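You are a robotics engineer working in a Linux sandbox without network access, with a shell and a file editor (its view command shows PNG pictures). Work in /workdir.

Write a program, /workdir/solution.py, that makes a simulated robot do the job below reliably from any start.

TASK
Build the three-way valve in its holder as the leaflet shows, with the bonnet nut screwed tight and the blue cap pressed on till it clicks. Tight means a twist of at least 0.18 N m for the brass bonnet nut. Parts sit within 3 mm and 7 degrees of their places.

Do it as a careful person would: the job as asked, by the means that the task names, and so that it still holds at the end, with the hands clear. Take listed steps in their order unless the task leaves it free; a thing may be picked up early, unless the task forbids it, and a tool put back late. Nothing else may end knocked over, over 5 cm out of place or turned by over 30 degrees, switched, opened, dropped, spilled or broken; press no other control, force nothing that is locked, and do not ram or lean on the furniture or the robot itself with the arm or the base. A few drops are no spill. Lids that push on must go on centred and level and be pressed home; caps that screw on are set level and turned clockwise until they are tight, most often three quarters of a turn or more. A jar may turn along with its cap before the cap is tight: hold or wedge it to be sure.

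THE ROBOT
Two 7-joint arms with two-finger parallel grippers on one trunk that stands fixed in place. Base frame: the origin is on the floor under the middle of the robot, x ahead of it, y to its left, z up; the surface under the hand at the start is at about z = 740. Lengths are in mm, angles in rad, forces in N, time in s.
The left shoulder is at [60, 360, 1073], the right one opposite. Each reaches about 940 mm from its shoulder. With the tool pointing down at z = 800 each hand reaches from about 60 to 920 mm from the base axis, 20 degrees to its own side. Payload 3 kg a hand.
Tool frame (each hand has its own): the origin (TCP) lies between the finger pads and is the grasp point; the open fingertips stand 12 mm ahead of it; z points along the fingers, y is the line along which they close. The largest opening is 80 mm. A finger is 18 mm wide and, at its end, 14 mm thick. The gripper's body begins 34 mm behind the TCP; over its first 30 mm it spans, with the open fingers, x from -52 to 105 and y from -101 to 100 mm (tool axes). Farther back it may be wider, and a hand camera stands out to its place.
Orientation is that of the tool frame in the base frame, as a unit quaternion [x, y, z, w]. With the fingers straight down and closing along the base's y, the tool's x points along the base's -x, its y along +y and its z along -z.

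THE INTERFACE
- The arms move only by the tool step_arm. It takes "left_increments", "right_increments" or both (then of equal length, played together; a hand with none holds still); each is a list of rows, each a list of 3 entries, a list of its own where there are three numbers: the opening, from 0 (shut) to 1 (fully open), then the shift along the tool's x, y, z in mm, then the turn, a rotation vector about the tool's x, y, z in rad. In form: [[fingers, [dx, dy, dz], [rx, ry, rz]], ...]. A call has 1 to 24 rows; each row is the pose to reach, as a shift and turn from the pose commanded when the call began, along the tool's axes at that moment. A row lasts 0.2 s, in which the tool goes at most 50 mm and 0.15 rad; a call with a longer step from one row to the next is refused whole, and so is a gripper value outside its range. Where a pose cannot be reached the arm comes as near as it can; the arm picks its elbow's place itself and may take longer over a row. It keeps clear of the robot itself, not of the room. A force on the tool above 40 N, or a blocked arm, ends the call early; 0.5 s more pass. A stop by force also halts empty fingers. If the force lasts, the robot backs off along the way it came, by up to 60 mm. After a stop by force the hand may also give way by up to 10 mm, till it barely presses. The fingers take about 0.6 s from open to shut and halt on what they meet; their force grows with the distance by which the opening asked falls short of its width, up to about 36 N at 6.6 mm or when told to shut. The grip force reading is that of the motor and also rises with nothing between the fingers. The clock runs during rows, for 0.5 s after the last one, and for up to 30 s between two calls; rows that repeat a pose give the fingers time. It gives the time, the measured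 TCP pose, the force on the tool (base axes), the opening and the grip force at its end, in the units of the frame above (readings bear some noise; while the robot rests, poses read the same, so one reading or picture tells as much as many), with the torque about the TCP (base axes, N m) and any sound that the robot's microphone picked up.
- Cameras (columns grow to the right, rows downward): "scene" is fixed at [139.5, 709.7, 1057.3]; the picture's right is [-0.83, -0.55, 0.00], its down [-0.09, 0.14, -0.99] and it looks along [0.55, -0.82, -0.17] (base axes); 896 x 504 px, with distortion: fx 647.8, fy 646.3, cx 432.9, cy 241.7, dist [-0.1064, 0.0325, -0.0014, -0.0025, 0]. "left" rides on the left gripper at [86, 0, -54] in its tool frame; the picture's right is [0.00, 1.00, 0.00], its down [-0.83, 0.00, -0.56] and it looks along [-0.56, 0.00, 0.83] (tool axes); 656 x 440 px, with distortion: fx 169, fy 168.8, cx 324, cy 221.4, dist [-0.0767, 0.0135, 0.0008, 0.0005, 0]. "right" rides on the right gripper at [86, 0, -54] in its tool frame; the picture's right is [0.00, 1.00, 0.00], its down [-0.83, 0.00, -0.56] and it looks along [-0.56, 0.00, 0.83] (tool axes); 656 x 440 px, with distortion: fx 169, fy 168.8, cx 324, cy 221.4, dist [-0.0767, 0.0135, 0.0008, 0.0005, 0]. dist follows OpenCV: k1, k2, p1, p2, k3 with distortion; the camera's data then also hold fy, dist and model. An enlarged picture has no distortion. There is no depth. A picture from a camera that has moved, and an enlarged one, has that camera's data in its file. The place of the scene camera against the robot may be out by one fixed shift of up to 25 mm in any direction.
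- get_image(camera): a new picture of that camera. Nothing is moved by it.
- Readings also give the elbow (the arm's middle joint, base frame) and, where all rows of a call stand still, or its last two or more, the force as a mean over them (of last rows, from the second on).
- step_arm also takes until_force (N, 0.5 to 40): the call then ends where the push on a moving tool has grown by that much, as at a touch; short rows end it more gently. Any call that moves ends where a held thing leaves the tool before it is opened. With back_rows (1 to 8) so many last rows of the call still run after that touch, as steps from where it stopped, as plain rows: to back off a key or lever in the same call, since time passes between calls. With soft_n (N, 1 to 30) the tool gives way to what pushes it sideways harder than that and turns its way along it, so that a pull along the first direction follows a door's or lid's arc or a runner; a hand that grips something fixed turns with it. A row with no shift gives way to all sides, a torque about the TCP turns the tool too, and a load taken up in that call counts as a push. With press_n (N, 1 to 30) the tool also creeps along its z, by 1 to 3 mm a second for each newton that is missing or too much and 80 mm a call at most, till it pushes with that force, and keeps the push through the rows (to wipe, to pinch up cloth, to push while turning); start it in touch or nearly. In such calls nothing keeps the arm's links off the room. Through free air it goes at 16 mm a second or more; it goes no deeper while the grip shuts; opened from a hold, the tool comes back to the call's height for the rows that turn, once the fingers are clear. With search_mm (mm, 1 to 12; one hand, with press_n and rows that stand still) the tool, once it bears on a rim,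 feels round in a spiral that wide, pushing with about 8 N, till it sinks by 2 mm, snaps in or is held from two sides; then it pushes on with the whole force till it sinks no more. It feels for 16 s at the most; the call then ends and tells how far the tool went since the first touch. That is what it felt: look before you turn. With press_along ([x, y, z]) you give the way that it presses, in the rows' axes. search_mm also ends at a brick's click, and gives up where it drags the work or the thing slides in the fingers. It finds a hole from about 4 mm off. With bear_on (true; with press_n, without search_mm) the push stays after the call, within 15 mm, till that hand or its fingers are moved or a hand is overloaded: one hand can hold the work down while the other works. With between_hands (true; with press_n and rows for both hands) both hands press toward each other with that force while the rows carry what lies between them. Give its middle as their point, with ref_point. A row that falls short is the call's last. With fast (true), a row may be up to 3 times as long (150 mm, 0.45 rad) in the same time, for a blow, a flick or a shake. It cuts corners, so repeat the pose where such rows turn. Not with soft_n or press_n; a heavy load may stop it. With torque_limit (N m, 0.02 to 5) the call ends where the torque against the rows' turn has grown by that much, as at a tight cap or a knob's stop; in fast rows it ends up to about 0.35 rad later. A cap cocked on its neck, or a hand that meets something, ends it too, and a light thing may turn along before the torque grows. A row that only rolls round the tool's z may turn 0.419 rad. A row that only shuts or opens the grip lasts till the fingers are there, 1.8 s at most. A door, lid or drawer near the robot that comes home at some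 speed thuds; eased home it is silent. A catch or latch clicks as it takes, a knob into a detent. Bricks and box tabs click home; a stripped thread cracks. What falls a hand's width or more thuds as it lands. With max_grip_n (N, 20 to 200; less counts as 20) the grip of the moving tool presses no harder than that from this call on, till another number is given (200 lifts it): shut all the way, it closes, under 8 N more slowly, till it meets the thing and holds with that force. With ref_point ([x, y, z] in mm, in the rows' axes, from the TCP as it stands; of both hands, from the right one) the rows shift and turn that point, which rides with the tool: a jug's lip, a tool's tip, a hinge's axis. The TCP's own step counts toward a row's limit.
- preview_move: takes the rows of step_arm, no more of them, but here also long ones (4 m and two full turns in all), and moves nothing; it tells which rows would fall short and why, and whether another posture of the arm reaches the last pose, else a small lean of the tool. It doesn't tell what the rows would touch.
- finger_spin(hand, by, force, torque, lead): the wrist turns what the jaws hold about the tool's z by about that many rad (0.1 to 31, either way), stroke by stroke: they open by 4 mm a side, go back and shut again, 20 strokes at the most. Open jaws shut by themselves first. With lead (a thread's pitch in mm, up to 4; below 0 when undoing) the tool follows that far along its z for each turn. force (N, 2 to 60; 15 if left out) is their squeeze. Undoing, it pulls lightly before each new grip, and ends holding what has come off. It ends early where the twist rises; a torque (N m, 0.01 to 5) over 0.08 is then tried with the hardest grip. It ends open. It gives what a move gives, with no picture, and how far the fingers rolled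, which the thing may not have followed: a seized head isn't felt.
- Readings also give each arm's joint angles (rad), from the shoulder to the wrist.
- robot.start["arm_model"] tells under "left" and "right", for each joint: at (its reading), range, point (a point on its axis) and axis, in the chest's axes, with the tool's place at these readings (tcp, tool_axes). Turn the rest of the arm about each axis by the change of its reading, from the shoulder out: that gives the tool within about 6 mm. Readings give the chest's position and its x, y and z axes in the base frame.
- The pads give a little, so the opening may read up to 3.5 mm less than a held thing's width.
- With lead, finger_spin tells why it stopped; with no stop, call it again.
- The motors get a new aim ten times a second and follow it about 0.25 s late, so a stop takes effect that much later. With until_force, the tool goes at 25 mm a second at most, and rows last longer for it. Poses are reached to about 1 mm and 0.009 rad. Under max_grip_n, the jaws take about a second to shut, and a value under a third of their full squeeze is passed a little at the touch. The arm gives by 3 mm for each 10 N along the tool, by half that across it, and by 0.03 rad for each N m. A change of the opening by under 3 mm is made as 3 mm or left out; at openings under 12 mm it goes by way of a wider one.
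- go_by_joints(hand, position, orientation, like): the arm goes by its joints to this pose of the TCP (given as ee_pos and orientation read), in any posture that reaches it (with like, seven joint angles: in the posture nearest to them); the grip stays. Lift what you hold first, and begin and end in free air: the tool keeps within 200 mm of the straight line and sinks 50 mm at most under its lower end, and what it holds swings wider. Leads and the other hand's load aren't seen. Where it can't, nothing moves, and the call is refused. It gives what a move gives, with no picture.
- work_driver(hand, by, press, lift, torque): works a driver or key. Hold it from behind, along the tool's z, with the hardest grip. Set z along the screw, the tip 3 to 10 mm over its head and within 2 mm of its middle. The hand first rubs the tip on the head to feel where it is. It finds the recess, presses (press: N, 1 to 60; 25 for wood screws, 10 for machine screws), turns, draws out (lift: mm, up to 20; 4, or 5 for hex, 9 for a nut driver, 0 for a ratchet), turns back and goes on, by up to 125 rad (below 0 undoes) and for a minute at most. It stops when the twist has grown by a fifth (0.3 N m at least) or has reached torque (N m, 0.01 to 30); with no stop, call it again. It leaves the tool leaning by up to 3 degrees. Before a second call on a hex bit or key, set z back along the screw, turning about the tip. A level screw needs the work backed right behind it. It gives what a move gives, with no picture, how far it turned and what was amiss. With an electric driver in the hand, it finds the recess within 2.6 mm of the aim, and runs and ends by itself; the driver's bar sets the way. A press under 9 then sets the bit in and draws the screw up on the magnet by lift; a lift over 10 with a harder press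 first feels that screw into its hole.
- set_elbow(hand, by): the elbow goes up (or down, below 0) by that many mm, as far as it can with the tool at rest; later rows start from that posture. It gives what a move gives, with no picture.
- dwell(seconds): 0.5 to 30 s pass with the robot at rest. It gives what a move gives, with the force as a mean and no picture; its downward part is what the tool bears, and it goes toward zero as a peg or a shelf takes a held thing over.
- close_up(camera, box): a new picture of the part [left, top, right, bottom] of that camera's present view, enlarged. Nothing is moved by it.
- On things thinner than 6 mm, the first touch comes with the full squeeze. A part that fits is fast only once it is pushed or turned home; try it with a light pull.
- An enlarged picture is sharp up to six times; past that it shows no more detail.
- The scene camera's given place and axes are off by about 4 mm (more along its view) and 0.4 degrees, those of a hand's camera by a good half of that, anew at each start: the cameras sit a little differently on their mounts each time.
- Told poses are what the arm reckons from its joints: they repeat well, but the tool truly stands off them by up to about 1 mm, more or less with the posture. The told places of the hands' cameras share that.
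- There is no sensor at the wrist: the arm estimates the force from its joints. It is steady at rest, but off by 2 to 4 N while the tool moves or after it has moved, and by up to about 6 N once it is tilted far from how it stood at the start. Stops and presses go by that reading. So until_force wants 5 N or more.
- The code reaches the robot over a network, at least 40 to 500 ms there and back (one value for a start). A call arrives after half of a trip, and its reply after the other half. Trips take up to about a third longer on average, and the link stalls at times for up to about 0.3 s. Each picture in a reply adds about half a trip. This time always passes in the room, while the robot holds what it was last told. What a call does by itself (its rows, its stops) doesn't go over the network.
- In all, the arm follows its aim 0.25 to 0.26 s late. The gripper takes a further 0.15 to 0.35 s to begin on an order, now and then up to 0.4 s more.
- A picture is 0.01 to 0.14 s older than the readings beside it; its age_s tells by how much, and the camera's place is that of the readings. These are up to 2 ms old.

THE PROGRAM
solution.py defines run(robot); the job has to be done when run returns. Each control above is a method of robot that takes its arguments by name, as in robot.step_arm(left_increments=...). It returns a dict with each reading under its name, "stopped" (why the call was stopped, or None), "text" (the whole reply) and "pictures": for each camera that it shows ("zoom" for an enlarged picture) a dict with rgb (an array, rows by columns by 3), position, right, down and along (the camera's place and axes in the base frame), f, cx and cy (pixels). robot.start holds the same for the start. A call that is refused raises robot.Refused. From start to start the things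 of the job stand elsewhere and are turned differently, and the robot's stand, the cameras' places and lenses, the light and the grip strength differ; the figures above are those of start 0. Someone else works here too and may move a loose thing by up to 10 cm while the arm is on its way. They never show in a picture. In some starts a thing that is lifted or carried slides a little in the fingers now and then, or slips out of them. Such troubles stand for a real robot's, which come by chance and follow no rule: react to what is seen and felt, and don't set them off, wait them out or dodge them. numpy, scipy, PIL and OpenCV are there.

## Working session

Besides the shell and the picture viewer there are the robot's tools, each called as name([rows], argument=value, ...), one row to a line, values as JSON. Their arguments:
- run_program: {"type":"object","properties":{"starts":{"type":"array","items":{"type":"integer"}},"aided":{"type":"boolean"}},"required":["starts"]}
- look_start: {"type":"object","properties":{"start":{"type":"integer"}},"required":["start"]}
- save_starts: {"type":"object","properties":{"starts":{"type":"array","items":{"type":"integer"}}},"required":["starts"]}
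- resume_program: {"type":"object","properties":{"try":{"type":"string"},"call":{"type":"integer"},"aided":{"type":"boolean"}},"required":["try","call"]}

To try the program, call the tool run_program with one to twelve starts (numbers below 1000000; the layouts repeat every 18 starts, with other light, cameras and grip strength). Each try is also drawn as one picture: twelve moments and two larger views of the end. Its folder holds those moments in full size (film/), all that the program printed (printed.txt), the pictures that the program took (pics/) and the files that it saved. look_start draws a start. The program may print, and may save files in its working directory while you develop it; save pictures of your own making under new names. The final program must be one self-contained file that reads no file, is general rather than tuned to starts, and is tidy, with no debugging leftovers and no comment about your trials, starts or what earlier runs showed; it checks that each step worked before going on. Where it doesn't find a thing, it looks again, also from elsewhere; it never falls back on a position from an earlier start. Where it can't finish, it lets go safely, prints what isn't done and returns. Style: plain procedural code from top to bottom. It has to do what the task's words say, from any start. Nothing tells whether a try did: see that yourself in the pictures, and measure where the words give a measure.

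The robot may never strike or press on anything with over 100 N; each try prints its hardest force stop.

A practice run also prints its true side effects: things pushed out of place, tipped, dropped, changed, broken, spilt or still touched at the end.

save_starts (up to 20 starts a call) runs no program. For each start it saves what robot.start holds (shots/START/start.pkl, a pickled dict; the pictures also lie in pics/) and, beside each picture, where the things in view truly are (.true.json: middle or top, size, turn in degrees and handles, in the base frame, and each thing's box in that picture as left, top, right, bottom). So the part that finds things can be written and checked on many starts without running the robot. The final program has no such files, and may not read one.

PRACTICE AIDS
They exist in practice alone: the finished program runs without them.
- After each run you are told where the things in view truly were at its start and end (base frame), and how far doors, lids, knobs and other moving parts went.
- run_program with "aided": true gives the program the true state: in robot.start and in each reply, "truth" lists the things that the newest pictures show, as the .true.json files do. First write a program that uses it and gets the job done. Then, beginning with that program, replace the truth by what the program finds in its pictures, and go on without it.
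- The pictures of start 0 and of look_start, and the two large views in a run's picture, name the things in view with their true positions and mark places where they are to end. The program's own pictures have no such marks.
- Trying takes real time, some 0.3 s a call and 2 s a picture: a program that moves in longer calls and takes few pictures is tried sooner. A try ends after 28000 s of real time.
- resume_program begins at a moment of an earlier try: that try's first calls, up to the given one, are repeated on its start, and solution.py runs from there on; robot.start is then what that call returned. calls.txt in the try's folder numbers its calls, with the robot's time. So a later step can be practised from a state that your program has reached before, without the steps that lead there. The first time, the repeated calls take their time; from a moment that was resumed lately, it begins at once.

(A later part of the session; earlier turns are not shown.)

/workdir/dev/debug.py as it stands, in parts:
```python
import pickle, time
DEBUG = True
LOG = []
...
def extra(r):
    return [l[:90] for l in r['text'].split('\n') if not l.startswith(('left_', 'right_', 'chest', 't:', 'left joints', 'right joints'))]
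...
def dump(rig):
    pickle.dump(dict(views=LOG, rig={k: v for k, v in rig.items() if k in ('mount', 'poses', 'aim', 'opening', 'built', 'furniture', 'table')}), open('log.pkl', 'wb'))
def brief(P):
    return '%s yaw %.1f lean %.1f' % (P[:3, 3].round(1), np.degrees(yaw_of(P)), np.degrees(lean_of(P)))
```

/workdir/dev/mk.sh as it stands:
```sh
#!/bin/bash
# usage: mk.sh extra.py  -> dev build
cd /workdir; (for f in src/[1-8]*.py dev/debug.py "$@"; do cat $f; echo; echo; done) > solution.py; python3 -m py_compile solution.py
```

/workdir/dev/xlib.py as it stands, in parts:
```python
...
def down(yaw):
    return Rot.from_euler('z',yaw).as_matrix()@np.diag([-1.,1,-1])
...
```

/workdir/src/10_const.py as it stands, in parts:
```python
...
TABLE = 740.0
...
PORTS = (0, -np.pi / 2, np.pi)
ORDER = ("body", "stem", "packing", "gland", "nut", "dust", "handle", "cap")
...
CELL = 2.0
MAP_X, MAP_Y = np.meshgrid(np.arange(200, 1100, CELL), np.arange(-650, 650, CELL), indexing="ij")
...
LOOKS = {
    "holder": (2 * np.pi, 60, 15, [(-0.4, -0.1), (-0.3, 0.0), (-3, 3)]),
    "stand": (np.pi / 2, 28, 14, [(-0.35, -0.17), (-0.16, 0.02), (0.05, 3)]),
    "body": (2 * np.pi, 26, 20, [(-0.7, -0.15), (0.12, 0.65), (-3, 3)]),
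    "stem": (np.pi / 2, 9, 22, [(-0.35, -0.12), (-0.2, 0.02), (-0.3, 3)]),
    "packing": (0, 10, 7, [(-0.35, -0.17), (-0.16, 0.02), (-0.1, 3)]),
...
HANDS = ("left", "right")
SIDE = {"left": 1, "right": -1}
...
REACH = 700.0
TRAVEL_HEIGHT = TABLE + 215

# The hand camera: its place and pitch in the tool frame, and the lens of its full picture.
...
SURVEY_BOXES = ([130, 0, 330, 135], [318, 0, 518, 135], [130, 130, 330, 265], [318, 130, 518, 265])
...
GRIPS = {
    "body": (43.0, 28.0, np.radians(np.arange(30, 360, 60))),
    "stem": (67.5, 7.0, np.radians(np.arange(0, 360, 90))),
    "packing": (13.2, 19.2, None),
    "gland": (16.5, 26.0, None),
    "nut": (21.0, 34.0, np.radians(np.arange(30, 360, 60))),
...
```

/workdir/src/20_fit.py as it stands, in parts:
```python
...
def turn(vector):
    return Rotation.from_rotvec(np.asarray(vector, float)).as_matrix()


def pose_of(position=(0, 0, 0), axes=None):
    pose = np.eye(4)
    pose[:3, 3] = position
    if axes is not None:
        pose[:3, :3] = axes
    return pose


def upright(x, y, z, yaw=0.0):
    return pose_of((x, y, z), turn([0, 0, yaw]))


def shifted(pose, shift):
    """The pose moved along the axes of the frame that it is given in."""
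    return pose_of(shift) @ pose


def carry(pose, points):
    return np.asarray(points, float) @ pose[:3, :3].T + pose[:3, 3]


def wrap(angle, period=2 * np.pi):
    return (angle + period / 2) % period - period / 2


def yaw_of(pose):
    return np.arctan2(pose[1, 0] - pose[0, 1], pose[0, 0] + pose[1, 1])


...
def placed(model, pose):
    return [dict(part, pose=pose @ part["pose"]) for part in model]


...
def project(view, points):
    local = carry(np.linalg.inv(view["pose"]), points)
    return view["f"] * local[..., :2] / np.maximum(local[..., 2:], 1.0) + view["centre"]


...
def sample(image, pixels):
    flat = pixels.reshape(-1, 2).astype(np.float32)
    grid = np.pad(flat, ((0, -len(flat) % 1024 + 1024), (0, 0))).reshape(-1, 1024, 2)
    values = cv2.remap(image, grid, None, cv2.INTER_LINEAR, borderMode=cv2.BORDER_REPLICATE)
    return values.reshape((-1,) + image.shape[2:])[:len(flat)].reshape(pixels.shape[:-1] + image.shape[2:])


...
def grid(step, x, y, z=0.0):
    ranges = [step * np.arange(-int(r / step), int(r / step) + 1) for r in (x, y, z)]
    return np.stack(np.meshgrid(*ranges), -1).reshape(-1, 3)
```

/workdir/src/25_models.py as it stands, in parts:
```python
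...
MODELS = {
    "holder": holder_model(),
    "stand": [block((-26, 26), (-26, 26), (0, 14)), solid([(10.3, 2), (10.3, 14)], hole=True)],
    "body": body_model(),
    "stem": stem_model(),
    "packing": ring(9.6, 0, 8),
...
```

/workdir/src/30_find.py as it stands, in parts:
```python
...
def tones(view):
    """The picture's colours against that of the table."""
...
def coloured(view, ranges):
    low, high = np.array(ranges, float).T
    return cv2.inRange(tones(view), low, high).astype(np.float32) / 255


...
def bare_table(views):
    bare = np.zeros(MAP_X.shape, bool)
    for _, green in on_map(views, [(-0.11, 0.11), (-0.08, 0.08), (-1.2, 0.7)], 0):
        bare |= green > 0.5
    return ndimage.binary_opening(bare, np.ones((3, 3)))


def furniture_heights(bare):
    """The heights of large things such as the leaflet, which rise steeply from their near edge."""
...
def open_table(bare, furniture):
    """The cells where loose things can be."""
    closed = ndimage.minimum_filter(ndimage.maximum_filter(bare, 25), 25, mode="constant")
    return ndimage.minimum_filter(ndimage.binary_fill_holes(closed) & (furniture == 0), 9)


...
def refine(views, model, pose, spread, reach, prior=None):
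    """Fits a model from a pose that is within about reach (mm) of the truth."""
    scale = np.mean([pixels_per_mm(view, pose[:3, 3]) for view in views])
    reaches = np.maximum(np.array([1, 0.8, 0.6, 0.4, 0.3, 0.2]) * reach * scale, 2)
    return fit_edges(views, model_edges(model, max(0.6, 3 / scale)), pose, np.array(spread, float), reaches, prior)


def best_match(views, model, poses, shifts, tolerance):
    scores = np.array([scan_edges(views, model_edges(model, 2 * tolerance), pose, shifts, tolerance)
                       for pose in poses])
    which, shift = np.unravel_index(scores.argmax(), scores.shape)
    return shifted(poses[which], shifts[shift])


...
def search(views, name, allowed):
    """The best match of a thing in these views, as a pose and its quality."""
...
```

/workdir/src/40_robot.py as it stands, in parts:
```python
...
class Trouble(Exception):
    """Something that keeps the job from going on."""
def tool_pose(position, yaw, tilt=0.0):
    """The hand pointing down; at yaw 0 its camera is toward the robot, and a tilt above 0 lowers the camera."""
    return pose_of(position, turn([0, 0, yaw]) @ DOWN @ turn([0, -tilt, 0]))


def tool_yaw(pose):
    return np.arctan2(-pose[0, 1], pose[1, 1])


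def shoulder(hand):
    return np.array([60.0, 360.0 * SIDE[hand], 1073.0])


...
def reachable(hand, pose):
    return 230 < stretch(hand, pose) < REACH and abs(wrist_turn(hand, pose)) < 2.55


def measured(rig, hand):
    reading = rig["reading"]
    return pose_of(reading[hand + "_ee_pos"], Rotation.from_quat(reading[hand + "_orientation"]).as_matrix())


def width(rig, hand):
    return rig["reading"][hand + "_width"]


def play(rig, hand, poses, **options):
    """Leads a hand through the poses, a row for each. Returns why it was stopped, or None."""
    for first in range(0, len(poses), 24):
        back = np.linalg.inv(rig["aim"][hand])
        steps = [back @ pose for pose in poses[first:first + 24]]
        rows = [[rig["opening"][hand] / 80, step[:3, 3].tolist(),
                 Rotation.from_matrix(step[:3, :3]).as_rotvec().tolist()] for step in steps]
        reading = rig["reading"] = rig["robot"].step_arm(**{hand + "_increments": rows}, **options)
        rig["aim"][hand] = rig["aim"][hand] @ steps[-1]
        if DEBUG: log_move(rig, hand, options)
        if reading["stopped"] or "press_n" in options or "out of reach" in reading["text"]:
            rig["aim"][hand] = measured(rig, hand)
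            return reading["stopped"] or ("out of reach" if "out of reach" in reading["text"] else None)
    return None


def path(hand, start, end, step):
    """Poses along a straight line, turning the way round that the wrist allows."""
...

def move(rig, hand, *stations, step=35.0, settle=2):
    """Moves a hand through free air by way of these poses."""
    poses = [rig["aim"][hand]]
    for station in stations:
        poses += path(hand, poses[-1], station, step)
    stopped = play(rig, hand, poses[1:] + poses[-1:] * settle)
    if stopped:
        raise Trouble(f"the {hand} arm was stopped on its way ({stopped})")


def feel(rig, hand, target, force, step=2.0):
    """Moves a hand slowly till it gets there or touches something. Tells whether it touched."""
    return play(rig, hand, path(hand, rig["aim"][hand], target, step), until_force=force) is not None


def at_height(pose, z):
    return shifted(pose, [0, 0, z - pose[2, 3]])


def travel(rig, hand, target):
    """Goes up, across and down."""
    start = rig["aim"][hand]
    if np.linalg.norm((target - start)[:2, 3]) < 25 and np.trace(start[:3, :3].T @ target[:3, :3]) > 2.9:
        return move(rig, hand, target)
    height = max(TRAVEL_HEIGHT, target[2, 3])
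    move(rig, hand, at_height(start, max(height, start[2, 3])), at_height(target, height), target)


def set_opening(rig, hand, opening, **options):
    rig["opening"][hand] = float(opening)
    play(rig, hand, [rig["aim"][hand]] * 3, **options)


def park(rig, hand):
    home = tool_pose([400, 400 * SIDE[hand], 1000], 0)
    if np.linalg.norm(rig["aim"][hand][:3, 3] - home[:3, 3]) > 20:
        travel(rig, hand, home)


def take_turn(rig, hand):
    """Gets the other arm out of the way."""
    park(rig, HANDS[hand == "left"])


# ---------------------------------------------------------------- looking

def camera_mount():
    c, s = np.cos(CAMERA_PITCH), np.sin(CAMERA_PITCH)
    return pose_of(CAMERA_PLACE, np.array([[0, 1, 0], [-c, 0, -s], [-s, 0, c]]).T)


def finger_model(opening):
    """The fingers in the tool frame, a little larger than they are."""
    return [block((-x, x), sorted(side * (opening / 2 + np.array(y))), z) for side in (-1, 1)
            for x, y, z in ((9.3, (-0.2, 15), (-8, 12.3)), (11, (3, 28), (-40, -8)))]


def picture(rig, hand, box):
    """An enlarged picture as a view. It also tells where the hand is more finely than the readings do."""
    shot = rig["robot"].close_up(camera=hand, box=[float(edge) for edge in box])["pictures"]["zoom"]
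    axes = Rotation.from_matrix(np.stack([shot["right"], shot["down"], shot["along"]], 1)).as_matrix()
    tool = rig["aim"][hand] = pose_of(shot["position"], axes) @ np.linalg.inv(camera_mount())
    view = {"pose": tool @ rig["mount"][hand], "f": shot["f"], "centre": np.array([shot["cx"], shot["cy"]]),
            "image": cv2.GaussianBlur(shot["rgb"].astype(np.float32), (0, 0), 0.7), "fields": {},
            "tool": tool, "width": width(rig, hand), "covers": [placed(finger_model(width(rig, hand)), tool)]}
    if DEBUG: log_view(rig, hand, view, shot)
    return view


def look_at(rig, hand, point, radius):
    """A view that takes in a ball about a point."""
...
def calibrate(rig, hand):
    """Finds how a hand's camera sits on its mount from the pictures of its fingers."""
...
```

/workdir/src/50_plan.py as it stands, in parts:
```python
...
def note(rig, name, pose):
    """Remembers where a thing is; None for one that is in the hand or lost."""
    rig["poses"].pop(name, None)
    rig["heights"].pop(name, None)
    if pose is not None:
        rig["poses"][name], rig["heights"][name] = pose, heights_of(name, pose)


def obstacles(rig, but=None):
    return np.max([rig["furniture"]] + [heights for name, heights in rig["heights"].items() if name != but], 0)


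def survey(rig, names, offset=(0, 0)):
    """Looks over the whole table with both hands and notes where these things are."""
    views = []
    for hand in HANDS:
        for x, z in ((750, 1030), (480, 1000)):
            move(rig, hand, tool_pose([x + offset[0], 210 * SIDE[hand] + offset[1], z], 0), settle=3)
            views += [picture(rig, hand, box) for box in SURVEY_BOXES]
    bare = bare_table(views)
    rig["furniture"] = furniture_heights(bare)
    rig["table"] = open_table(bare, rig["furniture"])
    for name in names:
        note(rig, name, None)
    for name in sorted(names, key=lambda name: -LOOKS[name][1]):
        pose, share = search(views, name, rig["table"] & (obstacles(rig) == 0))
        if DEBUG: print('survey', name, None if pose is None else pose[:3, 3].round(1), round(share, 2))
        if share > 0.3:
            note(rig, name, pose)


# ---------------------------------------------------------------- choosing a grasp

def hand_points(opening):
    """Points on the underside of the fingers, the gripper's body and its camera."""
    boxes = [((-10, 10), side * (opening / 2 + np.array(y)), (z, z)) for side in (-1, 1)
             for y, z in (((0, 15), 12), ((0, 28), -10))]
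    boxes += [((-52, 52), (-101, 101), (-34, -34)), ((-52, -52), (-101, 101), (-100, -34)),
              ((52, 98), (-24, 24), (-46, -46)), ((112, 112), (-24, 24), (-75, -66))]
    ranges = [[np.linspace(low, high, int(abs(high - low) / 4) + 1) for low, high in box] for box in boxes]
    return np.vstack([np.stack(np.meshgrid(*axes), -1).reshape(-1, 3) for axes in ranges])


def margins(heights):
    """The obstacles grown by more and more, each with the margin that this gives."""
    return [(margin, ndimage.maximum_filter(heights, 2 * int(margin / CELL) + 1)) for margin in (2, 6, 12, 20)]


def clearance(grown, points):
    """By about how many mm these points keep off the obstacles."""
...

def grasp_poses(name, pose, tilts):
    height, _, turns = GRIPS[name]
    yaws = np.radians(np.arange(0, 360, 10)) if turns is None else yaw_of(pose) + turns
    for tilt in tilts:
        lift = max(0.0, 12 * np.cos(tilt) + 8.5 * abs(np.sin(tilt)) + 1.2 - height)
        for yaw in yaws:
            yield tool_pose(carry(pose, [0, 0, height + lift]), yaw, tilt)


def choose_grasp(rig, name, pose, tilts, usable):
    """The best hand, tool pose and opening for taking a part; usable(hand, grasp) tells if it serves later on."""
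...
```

resume_program(try="009_start8", call=272)

```text
start 8: the program ran to its end; ended at 641 s after 6 calls; force stops 0; side effects: pv cap is still touched; picture: runs/012_start8/film.png
truly, at the start (base frame, mm): green-marked valve body middle [701.0, -42.0, 765.0], turned 106.0 degrees; steel valve stem middle [396.0, 21.0, 778.0], turned 78.0 degrees; white packing ring middle [654.0, 60.0, 744.0], turned -171.0 degrees; black steel gland middle [541.0, -156.0, 746.0], turned 150.0 degrees; yellow dust ring middle [752.0, 93.0, 744.0], turned -85.0 degrees; red wing handle middle [742.0, -205.0, 748.0], turned 8.0 degrees; brass bonnet nut middle [640.0, -187.0, 751.0], turned 25.0 degrees; blue stem cap middle [445.0, -104.0, 746.0], turned -19.0 degrees; plug stand middle [600.0, 250.0, 747.0], turned -90.0 degrees
truly, at the end (base frame, mm): green-marked valve body middle [538.0, -31.0, 795.0], turned -91.0 degrees; yellow dust ring middle [550.0, -30.0, 838.0], turned -85.0 degrees; red wing handle middle [549.0, -31.0, 850.0], turned -93.0 degrees; brass bonnet nut middle [550.0, -31.0, 823.0], turned -95.0 degrees; blue stem cap middle [550.0, -31.0, 861.0], turned -51.0 degrees; plug stand middle [600.0, 250.0, 747.0], turned -90.0 degrees; leaflet middle [925.0, -25.0, 873.0], turned -84.0 degrees
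  t629 r {'until_force': 5} [549.3, -29.8, 880.1] F [0.3, -0.6, 1.5] w 0.0 ['stopped in row 13 (right hand): touch']
  t631 r {'until_force': 9} [549.3, -29.9, 879.3] F [1.4, -0.5, 0.2] w 0.0 ['heard: snap', 'stopped in row 8 (right hand): touch']
['stopped', 'text', 't', 'heard', 'stopped in row 8 (right hand)', 'pictures']
  t634 r {'until_force': 12} [549.4, -29.7, 879.2] F [0.1, -1.8, -0.4] w 0.0 ['stopped in row 9 (right hand): touch']
['stopped', 'text', 't', 'stopped in row 9 (right hand)', 'pictures']
  t637 r {'until_force': 16} [549.0, -30.0, 879.1] F [0.8, -1.0, 1.6] w 0.0 ['stopped in row 10 (right hand): touch']
['stopped', 'text', 't', 'stopped in row 10 (right hand)', 'pictures']
  t641 r {'until_force': 25} [549.7, -29.8, 879.1] F [3.2, -2.4, 4.2] w 0.0 ['stopped in row 15 (right hand): touch']
['stopped', 'text', 't', 'stopped in row 15 (right hand)', 'pictures']
```

```bash
cd /workdir; cat > dev/e3.py <<'EOF'
def run(robot):
    rig = {"robot": robot, "reading": robot.start, "mount": {h: camera_mount() for h in HANDS}, "poses": {}, "heights": {},
           "opening": {h: 0.0 for h in HANDS}}
    h = 'right'
    def tr():
        r = robot.get_image(camera=h)
        return [(t['name'].split()[-1], t['centre'], t['yaw'], t['tilt']) for t in r['truth'] if t['name'].split()[-1] in ('nut', 'stem', 'body')]
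    print(tr())
    for by, tq in [(1, .35)] + [(3, .35)] * 8 + [(3, .5), (3, .7), (3, 1.0), (3, 1.5)]:
        r = robot.finger_spin(hand=h, by=by, force=20, torque=tq, lead=2)
        print(tq, 't%.0f' % r['t'], r[h + '_ee_pos'], extra(r), tr())
EOF
dev/mk.sh dev/e3.py
```

```text
(no output)
```

resume_program(try="009_start8", call=195, aided=true)

```text
start 8: the program ran to its end; ended at 655 s after 27 calls; force stops 0; side effects: none; picture: runs/013_start8/film.png
truly, at the start (base frame, mm): green-marked valve body middle [701.0, -42.0, 765.0], turned 106.0 degrees; steel valve stem middle [396.0, 21.0, 778.0], turned 78.0 degrees; white packing ring middle [654.0, 60.0, 744.0], turned -171.0 degrees; black steel gland middle [541.0, -156.0, 746.0], turned 150.0 degrees; yellow dust ring middle [752.0, 93.0, 744.0], turned -85.0 degrees; red wing handle middle [742.0, -205.0, 748.0], turned 8.0 degrees; brass bonnet nut middle [640.0, -187.0, 751.0], turned 25.0 degrees; blue stem cap middle [445.0, -104.0, 746.0], turned -19.0 degrees; plug stand middle [600.0, 250.0, 747.0], turned -90.0 degrees
truly, at the end (base frame, mm): green-marked valve body middle [538.0, -30.0, 795.0], turned -91.0 degrees; steel valve stem middle [550.0, -31.0, 824.0], turned -91.0 degrees; white packing ring middle [549.0, -31.0, 814.0], turned -151.0 degrees; black steel gland middle [549.0, -31.0, 824.0], turned -127.0 degrees; yellow dust ring middle [752.0, 93.0, 744.0], turned -85.0 degrees; red wing handle middle [742.0, -205.0, 748.0], turned 8.0 degrees; brass bonnet nut middle [550.0, -31.0, 823.0], turned -56.0 degrees; blue stem cap middle [445.0, -104.0, 746.0], turned -19.0 degrees; plug stand middle [600.0, 250.0, 747.0], turned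 -90.0 degrees; leaflet middle [925.0, -25.0, 873.0], turned -84.0 degrees
 795.0], -90.0, 0), ('stem', [549.0, -31.0, 825.0], -90.0, 0), ('nut', [549.0, -31.0, 827.0], 162.0, 0)]
0.35 t429 [550.1, -30.1, 840.5] ['fingers rolled: 3.002', 'strokes: 3'] [('body', [538.0, -30.0, 795.0], -90.0, 0), ('stem', [550.0, -31.0, 825.0], -90.0, 0), ('nut', [550.0, -30.0, 827.0], -12.0, 0)]
0.35 t448 [549.3, -30.8, 839.6] ['fingers rolled: 3.002', 'strokes: 2'] [('body', [538.0, -31.0, 795.0], -91.0, 0), ('stem', [550.0, -31.0, 825.0], -90.0, 0), ('nut', [550.0, -31.0, 826.0], 176.0, 0)]
0.35 t474 [549.7, -31.3, 838.5] ['fingers rolled: 3.002', 'strokes: 3'] [('body', [537.0, -31.0, 795.0], -90.0, 0), ('stem', [549.0, -31.0, 825.0], -89.0, 0), ('nut', [549.0, -31.0, 825.0], 2.0, 0)]
0.35 t500 [550.1, -31.4, 838.4] ['fingers rolled: 3.002', 'strokes: 3'] [('body', [538.0, -31.0, 795.0], -91.0, 0), ('stem', [550.0, -31.0, 825.0], -90.0, 0), ('nut', [550.0, -31.0, 824.0], -169.0, 0)]
0.35 t526 [549.9, -30.9, 837.7] ['fingers rolled: 3.002', 'strokes: 3'] [('body', [538.0, -31.0, 795.0], -91.0, 0), ('stem', [550.0, -31.0, 825.0], -90.0, 0), ('nut', [550.0, -31.0, 823.0], 18.0, 0)]
0.35 t551 [549.5, -31.1, 838.0] ['fingers rolled: 1.012', 'strokes: 3', 'stopped: the twist at the wrist rose to the torque asked for'] [('body', [538.0, -31.0, 795.0], -91.0, 0), ('stem', [549.0, -31.0, 824.0], -90.0, 0), ('nut', [550.0, -31.0, 823.0], -53.0, 0)]
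0.35 t565 [549.6, -30.7, 838.1] ['fingers rolled: 0.0', 'strokes: 2', 'stopped: the twist at the wrist rose to the torque asked for'] [('body', [538.0, -31.0, 795.0], -91.0, 0), ('stem', [549.0, -31.0, 824.0], -89.0, 0), ('nut', [550.0, -31.0, 823.0], -53.0, 0)]
0.5 t579 [549.8, -30.5, 838.2] ['fingers rolled: 0.017', 'strokes: 2', 'stopped: the twist at the wrist rose to the torque asked for'] [('body', [538.0, -31.0, 795.0], -91.0, 0), ('stem', [550.0, -31.0, 824.0], -90.0, 0), ('nut', [550.0, -31.0, 823.0], -54.0, 0)]
0.7 t601 [550.1, -29.4, 843.7] ['fingers rolled: 3.002', 'strokes: 3'] [('body', [538.0, -30.0, 795.0], -91.0, 0), ('stem', [550.0, -30.0, 824.0], -90.0, 0), ('nut', [550.0, -30.0, 823.0], -55.0, 0)]
1.0 t627 [550.0, -30.1, 843.5] ['fingers rolled: 3.002', 'strokes: 3'] [('body', [538.0, -30.0, 795.0], -91.0, 0), ('stem', [550.0, -31.0, 824.0], -91.0, 0), ('nut', [550.0, -30.0, 823.0], -56.0, 0)]
1.5 t654 [549.7, -30.6, 843.4] ['fingers rolled: 3.002', 'strokes: 3'] [('body', [538.0, -30.0, 795.0], -91.0, 0), ('stem', [550.0, -31.0, 824.0], -91.0, 0), ('nut', [550.0, -31.0, 823.0], -56.0, 0)]
```

```bash
cd /workdir; cat runs/013_start8/printed.txt | tr -d "'" | sed 's/\.0\b//g'
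```

```text
[(body, [537, -30, 795], -90, 0), (stem, [550, -30, 825], -90, 2), (nut, [551, -30, 832], 30, 0)]
0.35 t378 [552, -30.4, 841.9] [fingers rolled: 0.995, strokes: 1] [(body, [537, -30, 795], -90, 0), (stem, [549, -30, 825], -91, 0), (nut, [549, -30, 828], -27, 0)]
0.35 t404 [550.1, -30.2, 840.8] [fingers rolled: 3.002, strokes: 3] [(body, [537, -31, 795], -90, 0), (stem, [549, -31, 825], -90, 0), (nut, [549, -31, 827], 162, 0)]
0.35 t429 [550.1, -30.1, 840.5] [fingers rolled: 3.002, strokes: 3] [(body, [538, -30, 795], -90, 0), (stem, [550, -31, 825], -90, 0), (nut, [550, -30, 827], -12, 0)]
0.35 t448 [549.3, -30.8, 839.6] [fingers rolled: 3.002, strokes: 2] [(body, [538, -31, 795], -91, 0), (stem, [550, -31, 825], -90, 0), (nut, [550, -31, 826], 176, 0)]
0.35 t474 [549.7, -31.3, 838.5] [fingers rolled: 3.002, strokes: 3] [(body, [537, -31, 795], -90, 0), (stem, [549, -31, 825], -89, 0), (nut, [549, -31, 825], 2, 0)]
0.35 t500 [550.1, -31.4, 838.4] [fingers rolled: 3.002, strokes: 3] [(body, [538, -31, 795], -91, 0), (stem, [550, -31, 825], -90, 0), (nut, [550, -31, 824], -169, 0)]
0.35 t526 [549.9, -30.9, 837.7] [fingers rolled: 3.002, strokes: 3] [(body, [538, -31, 795], -91, 0), (stem, [550, -31, 825], -90, 0), (nut, [550, -31, 823], 18, 0)]
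0.35 t551 [549.5, -31.1, 838] [fingers rolled: 1.012, strokes: 3, stopped: the twist at the wrist rose to the torque asked for] [(body, [538, -31, 795], -91, 0), (stem, [549, -31, 824], -90, 0), (nut, [550, -31, 823], -53, 0)]
0.35 t565 [549.6, -30.7, 838.1] [fingers rolled: 0, strokes: 2, stopped: the twist at the wrist rose to the torque asked for] [(body, [538, -31, 795], -91, 0), (stem, [549, -31, 824], -89, 0), (nut, [550, -31, 823], -53, 0)]
0.5 t579 [549.8, -30.5, 838.2] [fingers rolled: 0.017, strokes: 2, stopped: the twist at the wrist rose to the torque asked for] [(body, [538, -31, 795], -91, 0), (stem, [550, -31, 824], -90, 0), (nut, [550, -31, 823], -54, 0)]
0.7 t601 [550.1, -29.4, 843.7] [fingers rolled: 3.002, strokes: 3] [(body, [538, -30, 795], -91, 0), (stem, [550, -30, 824], -90, 0), (nut, [550, -30, 823], -55, 0)]
1 t627 [550, -30.1, 843.5] [fingers rolled: 3.002, strokes: 3] [(body, [538, -30, 795], -91, 0), (stem, [550, -31, 824], -91, 0), (nut, [550, -30, 823], -56, 0)]
1.5 t654 [549.7, -30.6, 843.4] [fingers rolled: 3.002, strokes: 3] [(body, [538, -30, 795], -91, 0), (stem, [550, -31, 824], -91, 0), (nut, [550, -31, 823], -56, 0)]
```

```bash
cd /workdir; cat >> src/10_const.py <<'EOF'

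# The height of each part's foot over the holder's when it is in its place, and the part's own height.
SEATS = {"body": 30, "stem": 46.4, "packing": 70, "gland": 78, "nut": 72, "dust": 94.3, "handle": 102.3, "cap": 115}
HEIGHTS = {"body": 51, "stem": 76, "packing": 8, "gland": 12, "nut": 22, "dust": 8, "handle": 16, "cap": 12}
NUT_TWIST = 0.4
EOF
python3 - <<'EOF'
s=open('src/10_const.py').read()
s=s.replace("TRAVEL_HEIGHT = TABLE + 215\n","")
open('src/10_const.py','w').write(s)
s=open('src/40_robot.py').read()
a=s.index('def travel(');b=s.index('def set_opening')
s=s[:a]+s[b:]
a=s.index('def park(');b=s.index('# ---------------------------------------------------------------- looking')
s=s[:a]+s[b:]
s=s.replace('''        rig["aim"][hand] = rig["aim"][hand] @ steps[-1]
''','''        rig["aim"][hand] = rig["aim"][hand] @ steps[-1]
        rig["heard"] += str(reading.get("heard", ""))
''')
s=s.replace('''            rig["aim"][hand] = measured(rig, hand)
            return''','''            rig["aim"][hand] = shifted(measured(rig, hand), rig["offset"][hand])
            return''')
s=s.replace('''    view = {"pose": tool @''','''    rig["offset"][hand] = (tool - measured(rig, hand))[:3, 3]
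    view = {"pose": tool @''')
s=s.replace("settle=2):","settle=3):")
open('src/40_robot.py','w').write(s)
s=open('src/50_plan.py').read()
a=s.index('def survey(');b=s.index('# ---------------------------------------------------------------- choosing a grasp')
s=s[:a]+s[b:]
s=s.replace("choosing a grasp","planning")
s=s.replace('''def hand_points(opening):
    """Points on the underside of the fingers, the gripper's body and its camera."""
''','''def hand_points(opening, load=0.0):
    """Points on the underside of the fingers, the gripper's body, its camera and a load that hangs so far down."""
''')
s=s.replace('''    ranges = [[np.linspace''','''    boxes += [((-38, 38), (-38, 38), (load, load))] * (load > 0)
    ranges = [[np.linspace''')
s=s.replace('''def grasp_poses(''','''def travel(rig, hand, target):
    """Goes to a pose in free air: straight if it is near and nothing is in the way, else up, across and down."""
    start = rig["aim"][hand]
    grown = margins(obstacles(rig))
    points = hand_points(max(rig["opening"][hand], width(rig, hand)), rig["load"][hand])
    near = np.linalg.norm((target - start)[:3, 3]) < 130
    for height in [0] * int(near) + [175, 220, 290]:
        up, over = (at_height(pose, max(TABLE + height, pose[2, 3])) for pose in (start, target))
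        if all(clearance(grown, carry(pose, points)) >= 12 for pose in path(hand, up, over, 15)):
            break
    move(rig, hand, up, over, target)


def park(rig, hand):
    home = tool_pose([420, 400 * SIDE[hand], 1000], 0)
    if np.linalg.norm((rig["aim"][hand] - home)[:3, 3]) > 20:
        travel(rig, hand, home)


def take_turn(rig, hand):
    """Gets the other arm out of the way."""
    park(rig, HANDS[hand == "left"])


def free_pose(rig, hand, poses):
    """The first of these poses that a hand reaches with room to spare, or None."""
    grown = margins(obstacles(rig))
    points = hand_points(max(rig["opening"][hand], width(rig, hand)), rig["load"][hand])
    return next((pose for pose in poses if reachable(hand, pose) and clearance(grown, carry(pose, points)) >= 12), None)


def grasp_poses(''')
open('src/50_plan.py','w').write(s)
s=open('src/40_robot.py').read()
s=s.replace('''        poses += path(hand, poses[-1], station, step)
''','''        poses += path(hand, poses[-1], station, step) if not np.allclose(station, poses[-1]) else []
''')
open('src/40_robot.py','w').write(s)
EOF
cat > src/60_look.py <<'EOF'
# ---------------------------------------------------------------- measuring

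def survey(rig, names, offset=0.0):
    """Looks over the whole table with both hands and notes where these things are."""
    views = []
    for hand in HANDS:
        for x, z in ((750, 1030), (480, 1000)):
            travel(rig, hand, tool_pose([x - abs(offset), (210 + offset) * SIDE[hand], z], 0))
            views += [picture(rig, hand, box) for box in SURVEY_BOXES]
    bare = bare_table(views)
    rig["furniture"] = furniture_heights(bare)
    rig["table"] = open_table(bare, rig["furniture"])
    for name in names:
        note(rig, name, None)
    for name in sorted(names, key=lambda name: -LOOKS[name][1]):
        pose, share = search(views, name, rig["table"] & (obstacles(rig) == 0))
        if DEBUG and (share < .45 or len(names) < 10): print('survey', name, None if pose is None else brief(pose), round(share, 2))
        if share > 0.3:
            note(rig, name, pose)


def middle(name, pose):
    return carry(pose, [0, 0, HEIGHTS[name] / 2])


def two_views(rig, hand, hover, point, radius):
    """Views of a point from beside a pose and from that pose, where the hand stays."""
    heading = turn([0, 0, tool_yaw(hover)])
    shifts = ([75, 0, 10], [40, 60, 10], [40, -60, 10], [0, 70, 10], [0, -70, 10], [-70, 0, 0], [0, 0, 70])
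    aside = free_pose(rig, hand, (shifted(hover, heading @ shift) for shift in shifts))
    views = []
    for pose in [hover] if aside is None else [aside, hover]:
        travel(rig, hand, pose)
        views.append(look_at(rig, hand, point, radius))
    return views


def cover(views, rig, but):
    """Tells the views what may hide things in them."""
    for name, pose in rig["poses"].items():
        if name not in but and any(np.linalg.norm((pose - rig["poses"][other])[:2, 3]) < 120 for other in but):
            for view in views:
                view["covers"].append(placed(MODELS[name], pose))


def colour_share(views, pose, points, ranges):
    """The share of these points of a thing that have a colour."""
    return np.mean([sample(coloured(view, ranges), project(view, carry(pose, points))).mean() for view in views])


def body_evidence(views, pose):
    """How well brass shows where a pose has the body's ports, and its green band where that should be."""
    ports = [[r * np.cos(a), r * np.sin(a), z] for a in PORTS for r in (28, 31, 34) for z in (10, 14, 18)]
    band = [[x, y, 12 + np.sqrt(10.6 ** 2 - y ** 2)] for x in (20, 21, 22) for y in (-4, -2, 0, 2, 4)]
    return (colour_share(views, pose, ports, LOOKS["body"][3])
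            + 0.2 * colour_share(views, pose, band, [(0.15, 3), (0.1, 3), (-3, 3)]))


def examine(views, name, pose):
    """The pose of a part that was last seen at about this one, and the share of its edges that were found."""
    period = LOOKS[name][0]
    turns = np.arange(0, period + 1e-3, np.radians(10))
    starts = [pose @ upright(0, 0, 0, angle) for angle in turns]
    groups = [starts[k:k + 9] for k in range(0, 36, 9)] if name == "body" else [starts]
    fits = []
    for group in groups:
        start = best_match(views, MODELS[name], group, grid(0.8, 7, 7), 0.7)
        fits.append(refine(views, MODELS[name], start, [9, 9, 0.5, 0, 0, 0.3 * bool(period)], 1.8, at_height(start, TABLE)))
    if DEBUG and name == 'body': print('  body', [(round(np.degrees(yaw_of(p))), round(q, 2), round(float(body_evidence(views, p)), 2)) for p, q in fits])
    return max(fits, key=lambda fit: fit[1] + (body_evidence(views, fit[0]) if name == "body" else 0))


def bore_darkness(view, pose):
    """For each side of the stem's plug that faces a view: how much darker than the rest its middle is."""
    eye = carry(np.linalg.inv(pose), view["pose"][:3, 3])
    found = {}
    for side in range(4):
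        if abs(wrap(np.arctan2(eye[1], eye[0]) - side * np.pi / 2)) < np.radians(56):
            levels = []
            for heights in ((8, 9.5, 11, 12.5), (17.5, 19, 20.5)):
                points = [[9.6 * np.cos(a), 9.6 * np.sin(a), z] for z in heights
                          for a in side * np.pi / 2 + np.array([-0.25, -0.12, 0, 0.12, 0.25])]
                levels.append(sample(tones(view), project(view, carry(pose, points)))[:, 2].mean())
            found[side] = levels[1] - levels[0]
    return found


def turn_stem_right(rig, hand):
    """Walks round the standing stem till its one blank side is known, and notes the pose accordingly."""
    pose, darkness = rig["poses"]["stem"], {}
    for corner in (0, 2, 1, 3):
        yaw = yaw_of(pose) + np.pi / 4 + corner * np.pi / 2
        stands = [tool_pose(carry(upright(*pose[:3, 3], yaw), [-back, 0, z]), yaw) for z in (105, 150) for back in (45, 15, -15)]
        stand = free_pose(rig, hand, stands)
        if stand is not None:
            travel(rig, hand, stand)
            view = look_at(rig, hand, carry(pose, [0, 0, 30]), 40)
            seen, _ = refine([view], MODELS["stem"], pose, [1, 1, 0.1, 0, 0, 0], 1.5)
            for side, dark in bore_darkness(view, seen).items():
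                darkness.setdefault(side, []).append(dark)
        means = {side: np.mean(values) for side, values in darkness.items()}
        if DEBUG: print('  bores', {k: np.round(v, 2).tolist() for k, v in darkness.items()})
        blank = [side for side in range(4) if means.get(side, 0) < 0.25]
        if len(blank) == 1:
            break
    else:
        if len(means) < 4:
            raise Trouble("the stem's bores can't be seen")
        blank = [min(means, key=means.get)]
    note(rig, "stem", pose @ upright(0, 0, 0, (blank[0] - 1) * np.pi / 2))


def measure_held(rig, hand, name, held):
    """A part's pose in the hand, which it may have slid from."""
    view = look_at(rig, hand, middle(name, rig["aim"][hand] @ held), 1.2 * max(LOOKS[name][1], HEIGHTS[name] / 2) + 12)
    view = dict(view, pose=rig["mount"][hand], covers=[finger_model(view["width"])])
    spin = 0.1 * bool(LOOKS[name][0])
    same, same_share = refine([view], MODELS[name], held, [1, 1, 0.15, 0.004, 0.004, spin], 1.5)
    tipped = [pose_of(axes=turn([0, angle, 0])) @ held for angle in np.radians(np.arange(-24, 25, 4))]
    start = best_match([view], MODELS[name], tipped, grid(0.7, 9, 0, 9), 0.5)
    slid, slid_share = refine([view], MODELS[name], start, [3, 0.5, 3, 0.01, 0.1, spin], 1.5)
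    if DEBUG: print('  held', name, held[:3, 3].round(1), 'same', same[:3, 3].round(1), round(same_share, 2), 'slid', slid[:3, 3].round(1), np.degrees(Rotation.from_matrix(slid[:3, :3] @ held[:3, :3].T).as_rotvec()).round(1), round(slid_share, 2))
    return (slid, slid_share) if slid_share > same_share + 0.1 else (same, same_share)


def built_model(rig):
    """The holder and all that is in it, in the holder's frame."""
    back = np.linalg.inv(rig["poses"]["holder"])
    return sum((placed(MODELS[name], back @ rig["poses"][name]) for name in rig["built"]), MODELS["holder"])


def measure_valve(rig, views):
    """Notes where these views have the holder and what is in it."""
    old = rig["poses"]["holder"]
    model = built_model(rig)
    start = best_match(views, model, [old], grid(0.8, 4, 4), 0.8)
    new, share = refine(views, model, start, [9, 9, 0.5, 0.001, 0.001, 0.03], 1.8, upright(*start[:2, 3], TABLE, yaw_of(old)))
    if DEBUG: print('  valve', brief(new), round(share, 2))
    if share < 0.3:
        raise Trouble("the holder isn't seen as it should be")
    for name in ["holder"] + rig["built"]:
        note(rig, name, new @ np.linalg.inv(old) @ rig["poses"][name])


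def measure_built(rig, views, name):
    """Notes where a part that is in the holder stands within its play."""
    views = [dict(view, covers=list(view["covers"])) for view in views]
    cover(views, rig, [name])
    lean = 0.008 * (name == "stem")
    pose, share = refine(views, MODELS[name], rig["poses"][name], [0.5, 0.5, 0.2, lean, lean, 0.06], 1.5)
    if DEBUG: print('  built', name, brief(np.linalg.inv(rig['poses']['holder']) @ pose), round(share, 2))
    if share > 0.25:
        note(rig, name, pose)


def seat_of(rig, name):
    """Where a part belongs."""
    holder = rig["poses"]["holder"]
    base = holder if name == "body" else rig["poses"]["body" if name == "stem" else "stem"]
    x, y, _ = carry(base, [0, 0, {"body": 0, "stem": 50}.get(name, 66)])
    return upright(x, y, holder[2, 3] + SEATS[name], yaw_of(base if name == "handle" else holder))


def find_on_valve(rig, views, name):
    """Where on the valve's axis a part is, or None."""
    seat = seat_of(rig, name)
    note(rig, name, seat)
    views = [dict(view, covers=list(view["covers"])) for view in views]
    cover(views, rig, [name])
    note(rig, name, None)
    period = LOOKS[name][0]
    turns = np.radians(np.arange(-30, 31, 10) if name in ("nut", "handle") else [0])
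    fits = []
    for rise in np.arange(0, 126 - SEATS[name] if name not in ("body", "stem") else 36, 6.0):
        poses = [seat @ upright(0, 0, rise, angle) for angle in turns]
        start = best_match(views, MODELS[name], poses, grid(0.7, 1.5, 1.5, 3), 0.6)
        fits.append(refine(views, MODELS[name], start, [0.6, 0.6, 2, 0.02, 0.02, 0.1 * bool(period)], 1.5))
        if rise == 0 and fits[0][1] > 0.5:
            break
    pose, share = max(fits, key=lambda fit: fit[1])
    if DEBUG: print('  on valve', name, brief(np.linalg.inv(seat) @ pose), [round(f[1], 2) for f in fits])
    return pose if share > 0.3 else None
EOF
cat > src/70_task.py <<'EOF'
# ---------------------------------------------------------------- handling parts

def loose_parts(rig):
    return [name for name in ORDER if name not in rig["built"]]


def last_seen(rig, name):
    """Where a loose part was last seen; if it is lost, the table is searched from new places."""
    for offset in (0, -60, 70):
        if name in rig["poses"]:
            break
        survey(rig, ["stand"] + loose_parts(rig), offset)
    if name not in rig["poses"]:
        raise Trouble(f"the {name} isn't found")
    return rig["poses"][name]


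def setting_poses(rig, name, held, near):
    """The tool poses that hold a part in its seat, those first that are turned least from the pose near."""
    seat = seat_of(rig, name)
    if name in ("body", "stem", "handle"):
        turns = [0, np.pi] if name == "handle" else [0]
    else:
        headings = [0, np.pi] if name == "cap" else np.radians(np.arange(0, 360, 30))
        turns = np.array(headings) - tool_yaw(held_upright(held))
    poses = [seat @ upright(0, 0, 0, angle) @ np.linalg.inv(held) for angle in turns]
    return sorted(poses, key=lambda pose: abs(wrap(tool_yaw(pose) - tool_yaw(near))))


def held_upright(held):
    """The tool's pose in the frame of the part that it holds."""
    return np.linalg.inv(held)


def plan(rig, name):
    """A hand, grasp and opening for a part, and whether the part can go to the valve in that grasp."""
    pose = rig["poses"][name]

    def serves(hand, grasp):
        return any(reachable(hand, goal) for goal in setting_poses(rig, name, np.linalg.inv(grasp) @ pose, grasp))

    choice = choose_grasp(rig, name, pose, [0], serves)
    if choice is not None:
        return (*choice, True)
    choice = choose_grasp(rig, name, pose, np.radians([0, 8, 14, 20, 24, -14, -24, -32]), lambda hand, grasp: True)
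    if choice is None:
        note(rig, name, None)
        raise Trouble(f"no hand can get at the {name}")
    return (*choice, False)


def hover_over(name, pose, grasp):
    return at_height(grasp, max(grasp[2, 3] + 45, middle(name, pose)[2] + HEIGHTS[name] / 2 + 35))


def approach(rig, name):
    """Brings a hand over a part and measures the part from there. Returns the plan for taking it."""
    for _ in range(5):
        pose = last_seen(rig, name)
        hand, grasp, opening, direct = plan(rig, name)
        take_turn(rig, hand)
        rig["opening"][hand] = 80.0
        if DEBUG: rig['tag'] = (name, 'table')
        views = two_views(rig, hand, hover_over(name, pose, grasp), middle(name, pose), LOOKS[name][1] + 35)
        seen, share = examine(views, name, pose)
        if DEBUG: print('t%.0f' % rig['reading']['t'], name, hand, 'direct' if direct else 'FETCH', 'tilt %.0f' % np.degrees(np.arccos(min(1, -grasp[2, 2]))), 'yaw %.0f' % np.degrees(tool_yaw(grasp)), 'table', brief(seen), round(share, 2))
        if share < 0.35:
            note(rig, name, None)
            continue
        if name == "stem" and rig["stem known"]:
            seen = seen @ upright(0, 0, 0, np.pi / 2 * np.round(wrap(yaw_of(pose) - yaw_of(seen)) / (np.pi / 2)))
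        note(rig, name, seen)
        if name == "stem" and direct and not rig["stem known"]:
            if DEBUG: rig['tag'] = (name, 'bores')
            turn_stem_right(rig, hand)
            rig["stem known"] = True
            continue
        turned = wrap(yaw_of(seen) - yaw_of(pose), LOOKS[name][0]) if LOOKS[name][0] else 0
        if abs(turned) < 0.2:
            grasp = pose_of(seen[:3, 3], turn([0, 0, turned])) @ pose_of(-pose[:3, 3]) @ grasp
            return hand, grasp, opening, direct
    raise Trouble(f"the {name} isn't seen clearly")


def take(rig, hand, name, grasp, opening):
    """Grips a part from above and lifts it. Returns its pose in the hand."""
    pose = rig["poses"][name]
    rig["opening"][hand] = opening
    move(rig, hand, at_height(grasp, rig["aim"][hand][2, 3]), settle=4)
    if feel(rig, hand, grasp, 7, 4) and rig["aim"][hand][2, 3] > grasp[2, 3] + 2:
        note(rig, name, None)
        raise Trouble(f"the fingers met something on their way to the {name}")
    set_opening(rig, hand, 0)
    note(rig, name, None)
    if not GRIPS[name][1] - 3.5 < width(rig, hand) < GRIPS[name][1] + 1.5:
        set_opening(rig, hand, opening)
        raise Trouble(f"the fingers didn't close on the {name}")
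    if DEBUG: rig['tag'] = (name, 'gripped')
    held = np.linalg.inv(look_at(rig, hand, middle(name, pose), 45)["tool"]) @ pose
    held[1, 3] = 0
    rig["load"][hand], rig["held"][hand] = GRIPS[name][0] + 4, (name, held)
    move(rig, hand, at_height(rig["aim"][hand], max(TABLE + 175, rig["aim"][hand][2, 3] + 60)), step=20, settle=0)
    return held


def still_held(rig, hand, name):
    """Measures the part in a hand anew."""
    if DEBUG: rig['tag'] = (name, 'held')
    held, share = measure_held(rig, hand, name, rig["held"][hand][1])
    if width(rig, hand) < 2:
        raise Trouble(f"the {name} has left the hand")
    rig["held"][hand] = name, held
    return held


def let_go(rig, hand):
    """Opens the fingers a little and draws the hand up."""
    set_opening(rig, hand, min(width(rig, hand) + 10, 80))
    rig["load"][hand], rig["held"][hand] = 0, None
    move(rig, hand, shifted(rig["aim"][hand], [0, 0, 55]), step=15, settle=0)


def put_down(rig, hand):
    """Stands the part that a hand holds on a free spot of the table within easy reach."""
    name = rig["held"][hand][0]
    held = still_held(rig, hand, name)
    now = rig["aim"][hand]
    heights = obstacles(rig)
    room = np.minimum(ndimage.distance_transform_edt((heights == 0) & rig["table"]) - LOOKS[name][1] / CELL,
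                      0.5 * ndimage.distance_transform_edt(heights < 40)) * CELL
    out = np.hypot(MAP_X - shoulder(hand)[0], MAP_Y - shoulder(hand)[1])
    cost = (np.hypot(MAP_X - now[0, 3], MAP_Y - now[1, 3]) + 12 * np.maximum(65 - room, 0)
            + 8 * np.maximum(abs(out - 560) - 120, 0))[::8, ::8]
    goals = []
    for cell in np.argsort(cost, axis=None)[:60]:
        spot = MAP_X[::8, ::8].flat[cell], MAP_Y[::8, ::8].flat[cell], TABLE
        for extra in (0, 0.6, -0.6):
            goals.append(upright(*spot, tool_yaw(now) - tool_yaw(held_upright(held)) + extra) @ np.linalg.inv(held))
    grown, points = margins(heights), hand_points(width(rig, hand) + 10)
    goal = next((goal for goal in goals if reachable(hand, goal)
                 and clearance(grown, carry(shifted(goal, [0, 0, 3]), points)) >= 12), None)
    if goal is None:
        raise Trouble(f"there is no room to put the {name} down")
    travel(rig, hand, shifted(goal, [0, 0, 25]))
    move(rig, hand, shifted(goal, [0, 0, 10]), step=8, settle=0)
    feel(rig, hand, shifted(goal, [0, 0, -8]), 5, 1.5)
    pose = rig["aim"][hand] @ held
    let_go(rig, hand)
    note(rig, name, upright(*pose[:2, 3], TABLE, yaw_of(pose)))
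    rig["stem known"] = False


# ---------------------------------------------------------------- building

def valve_top(rig):
    return TABLE + max([45] + [SEATS[name] + HEIGHTS[name] for name in rig["built"]])


def carry_to_valve(rig, hand, name):
    """Brings the held part over its seat. Returns the tool pose that would have it in the seat."""
    near = rig["aim"][hand]
    goal = next(goal for goal in setting_poses(rig, name, rig["held"][hand][1], near) if reachable(hand, goal))
    rise = valve_top(rig) + 24 - seat_of(rig, name)[2, 3]
    if DEBUG: rig['tag'] = (name, 'valve')
    views = two_views(rig, hand, shifted(goal, [0, 0, rise]), rig["poses"]["holder"][:3, 3] + [0, 0, 55], 80)
    held = still_held(rig, hand, name)
    for view in views:
        view["covers"].append(placed(MODELS[name], view["tool"] @ held))
    measure_valve(rig, views)
    if name != "body":
        measure_built(rig, views, "body" if name == "stem" else "stem")
    return setting_poses(rig, name, held, goal)[0]


def lower(rig, hand, name, goal):
    """Lowers the held part onto its seat. Tells by how much it stays short of where the hand can take it."""
    end = {"packing": 12, "nut": 5.5, "cap": 1.2}.get(name, 0)
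    move(rig, hand, shifted(goal, [0, 0, valve_top(rig) + 5 - seat_of(rig, name)[2, 3]]), step=8, settle=0)
    feel(rig, hand, shifted(goal, [0, 0, end - (0 if name == "packing" else 6)]), 9)
    short = rig["aim"][hand][2, 3] - goal[2, 3] - end
    if DEBUG: print('  lowered', name, 'short %.1f' % short, 'off', (rig['aim'][hand] - goal)[:2, 3].round(1))
    if short > 2:
        play(rig, hand, [rig["aim"][hand]] * 4, press_n=9, search_mm=3)
        short = rig["aim"][hand][2, 3] - goal[2, 3] - end
        if DEBUG: print('  searched', name, 'short %.1f' % short, 'off', (rig['aim'][hand] - goal)[:2, 3].round(1))
    return short


def screw_nut(rig, hand):
    """Turns the nut down till it has withstood the twist twice running."""
    stops = 0
    for _ in range(6):
        reading = rig["reading"] = rig["robot"].finger_spin(hand=hand, by=12, force=20, torque=NUT_TWIST, lead=1.5)
        rig["aim"][hand] = shifted(measured(rig, hand), rig["offset"][hand])
        rig["opening"][hand] = width(rig, hand)
        if DEBUG: print('  spin', reading[hand + '_ee_pos'], extra(reading))
        stops = stops + 1 if "rose to the torque" in reading["text"] else 0
        if stops == 2:
            return True
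    return False


def press_cap(rig, hand):
    """Presses the cap with the shut fingertips till it clicks."""
    top = seat_of(rig, "cap")[:3, 3] + [0, 0, HEIGHTS["cap"] + 12]
    pressing = tool_pose(top, tool_yaw(rig["aim"][hand]))
    rig["opening"][hand] = 0.0
    move(rig, hand, shifted(pressing, [0, 0, 30]), settle=6)
    move(rig, hand, shifted(pressing, [0, 0, 8]), step=8, settle=0)
    feel(rig, hand, shifted(pressing, [0, 0, -14]), 24, 1.2)
    move(rig, hand, shifted(pressing, [0, 0, 30]), step=15, settle=0)


def look_at_valve(rig, hand, name):
    """Where a part is on the valve once the hand has let go of it, or None."""
    holder = rig["poses"]["holder"]
    top = max(valve_top(rig), TABLE + SEATS[name] + HEIGHTS[name])
    yaw = tool_yaw(rig["aim"][hand])
    rig["opening"][hand] = 80.0
    if DEBUG: rig['tag'] = (name, 'after')
    views = []
    for back in (0, 50):
        stand = tool_pose(carry(upright(*holder[:2, 3], top + 30, yaw), [-back, back / 2, 0]), yaw)
        if reachable(hand, stand):
            move(rig, hand, stand)
            views.append(look_at(rig, hand, holder[:3, 3] + [0, 0, 62], 72))
    measure_valve(rig, views)
    return find_on_valve(rig, views, name)


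def install(rig, name):
    """Takes a part to its place in the valve and checks that it sits there."""
    for _ in range(5):
        hand, grasp, opening, direct = approach(rig, name)
        take(rig, hand, name, grasp, opening)
        if direct:
            break
        put_down(rig, hand)
    else:
        raise Trouble(f"the {name} can't be taken so that it reaches its place")
    goal = carry_to_valve(rig, hand, name)
    rig["heard"] = ""
    lower(rig, hand, name, goal)
    if name == "nut" and not screw_nut(rig, hand):
        raise Trouble("the nut doesn't get tight")
    if name == "cap":
        feel(rig, hand, shifted(goal, [0, 0, -10]), 18, 1.2)
    let_go(rig, hand)
    if name == "cap" and "snap" not in rig["heard"]:
        press_cap(rig, hand)
    pose = look_at_valve(rig, hand, name)
    note(rig, name, pose)
    if pose is None or abs(pose[2, 3] - seat_of(rig, name)[2, 3]) > 2:
        raise Trouble(f"the {name} isn't in its place")
    note(rig, name, at_height(pose, seat_of(rig, name)[2, 3]))
    rig["built"].append(name)


def free_hands(rig):
    """After a mishap: puts down what a hand still holds and brings both hands up."""
    for hand in HANDS:
        if rig["held"][hand] is not None and width(rig, hand) > 2:
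            move(rig, hand, at_height(rig["aim"][hand], max(rig["aim"][hand][2, 3], TABLE + 200)), step=15)
            put_down(rig, hand)
        rig["load"][hand], rig["held"][hand] = 0, None
        move(rig, hand, at_height(rig["aim"][hand], max(rig["aim"][hand][2, 3], TABLE + 175)), step=20, settle=0)
    rig["stem known"] = False


def build(rig):
    for hand in HANDS:
        travel(rig, hand, tool_pose([480, 210 * SIDE[hand], 1000], 0))
        calibrate(rig, hand)
    survey(rig, list(LOOKS))
    for name in ORDER:
        for attempt in range(6):
            try:
                install(rig, name)
                break
            except Trouble as trouble:
                print(f"Mishap: {trouble}")
                free_hands(rig)
        else:
            raise Trouble(f"the {name} could not be put in")


def run(robot):
    rig = {"robot": robot, "reading": robot.start, "heard": "", "poses": {}, "heights": {}, "built": [],
           "furniture": np.zeros(MAP_X.shape), "stem known": False}
    rig["aim"] = {hand: measured(rig, hand) for hand in HANDS}
    for key, value in (("mount", camera_mount()), ("offset", np.zeros(3)), ("opening", 80.0), ("load", 0), ("held", None)):
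        rig[key] = dict.fromkeys(HANDS, value)
    if DEBUG: RIG.append(rig)
    try:
        build(rig)
        print("The valve is built.")
    except Trouble as trouble:
        print(f"Not done: {trouble}. Still to go in: {', '.join(loose_parts(rig))}.")
    for hand in HANDS:
        park(rig, hand)
EOF
cat >> dev/debug.py <<'EOF'
RIG = []
plain_run = run
def run(robot):
    try:
        plain_run(robot)
    finally:
        dump(RIG[0])
        print('.' * 1500)
EOF
sed -i 's/^DEBUG = True/DEBUG = True/' dev/debug.py; dev/mk.sh
```

```text
(no output)
```

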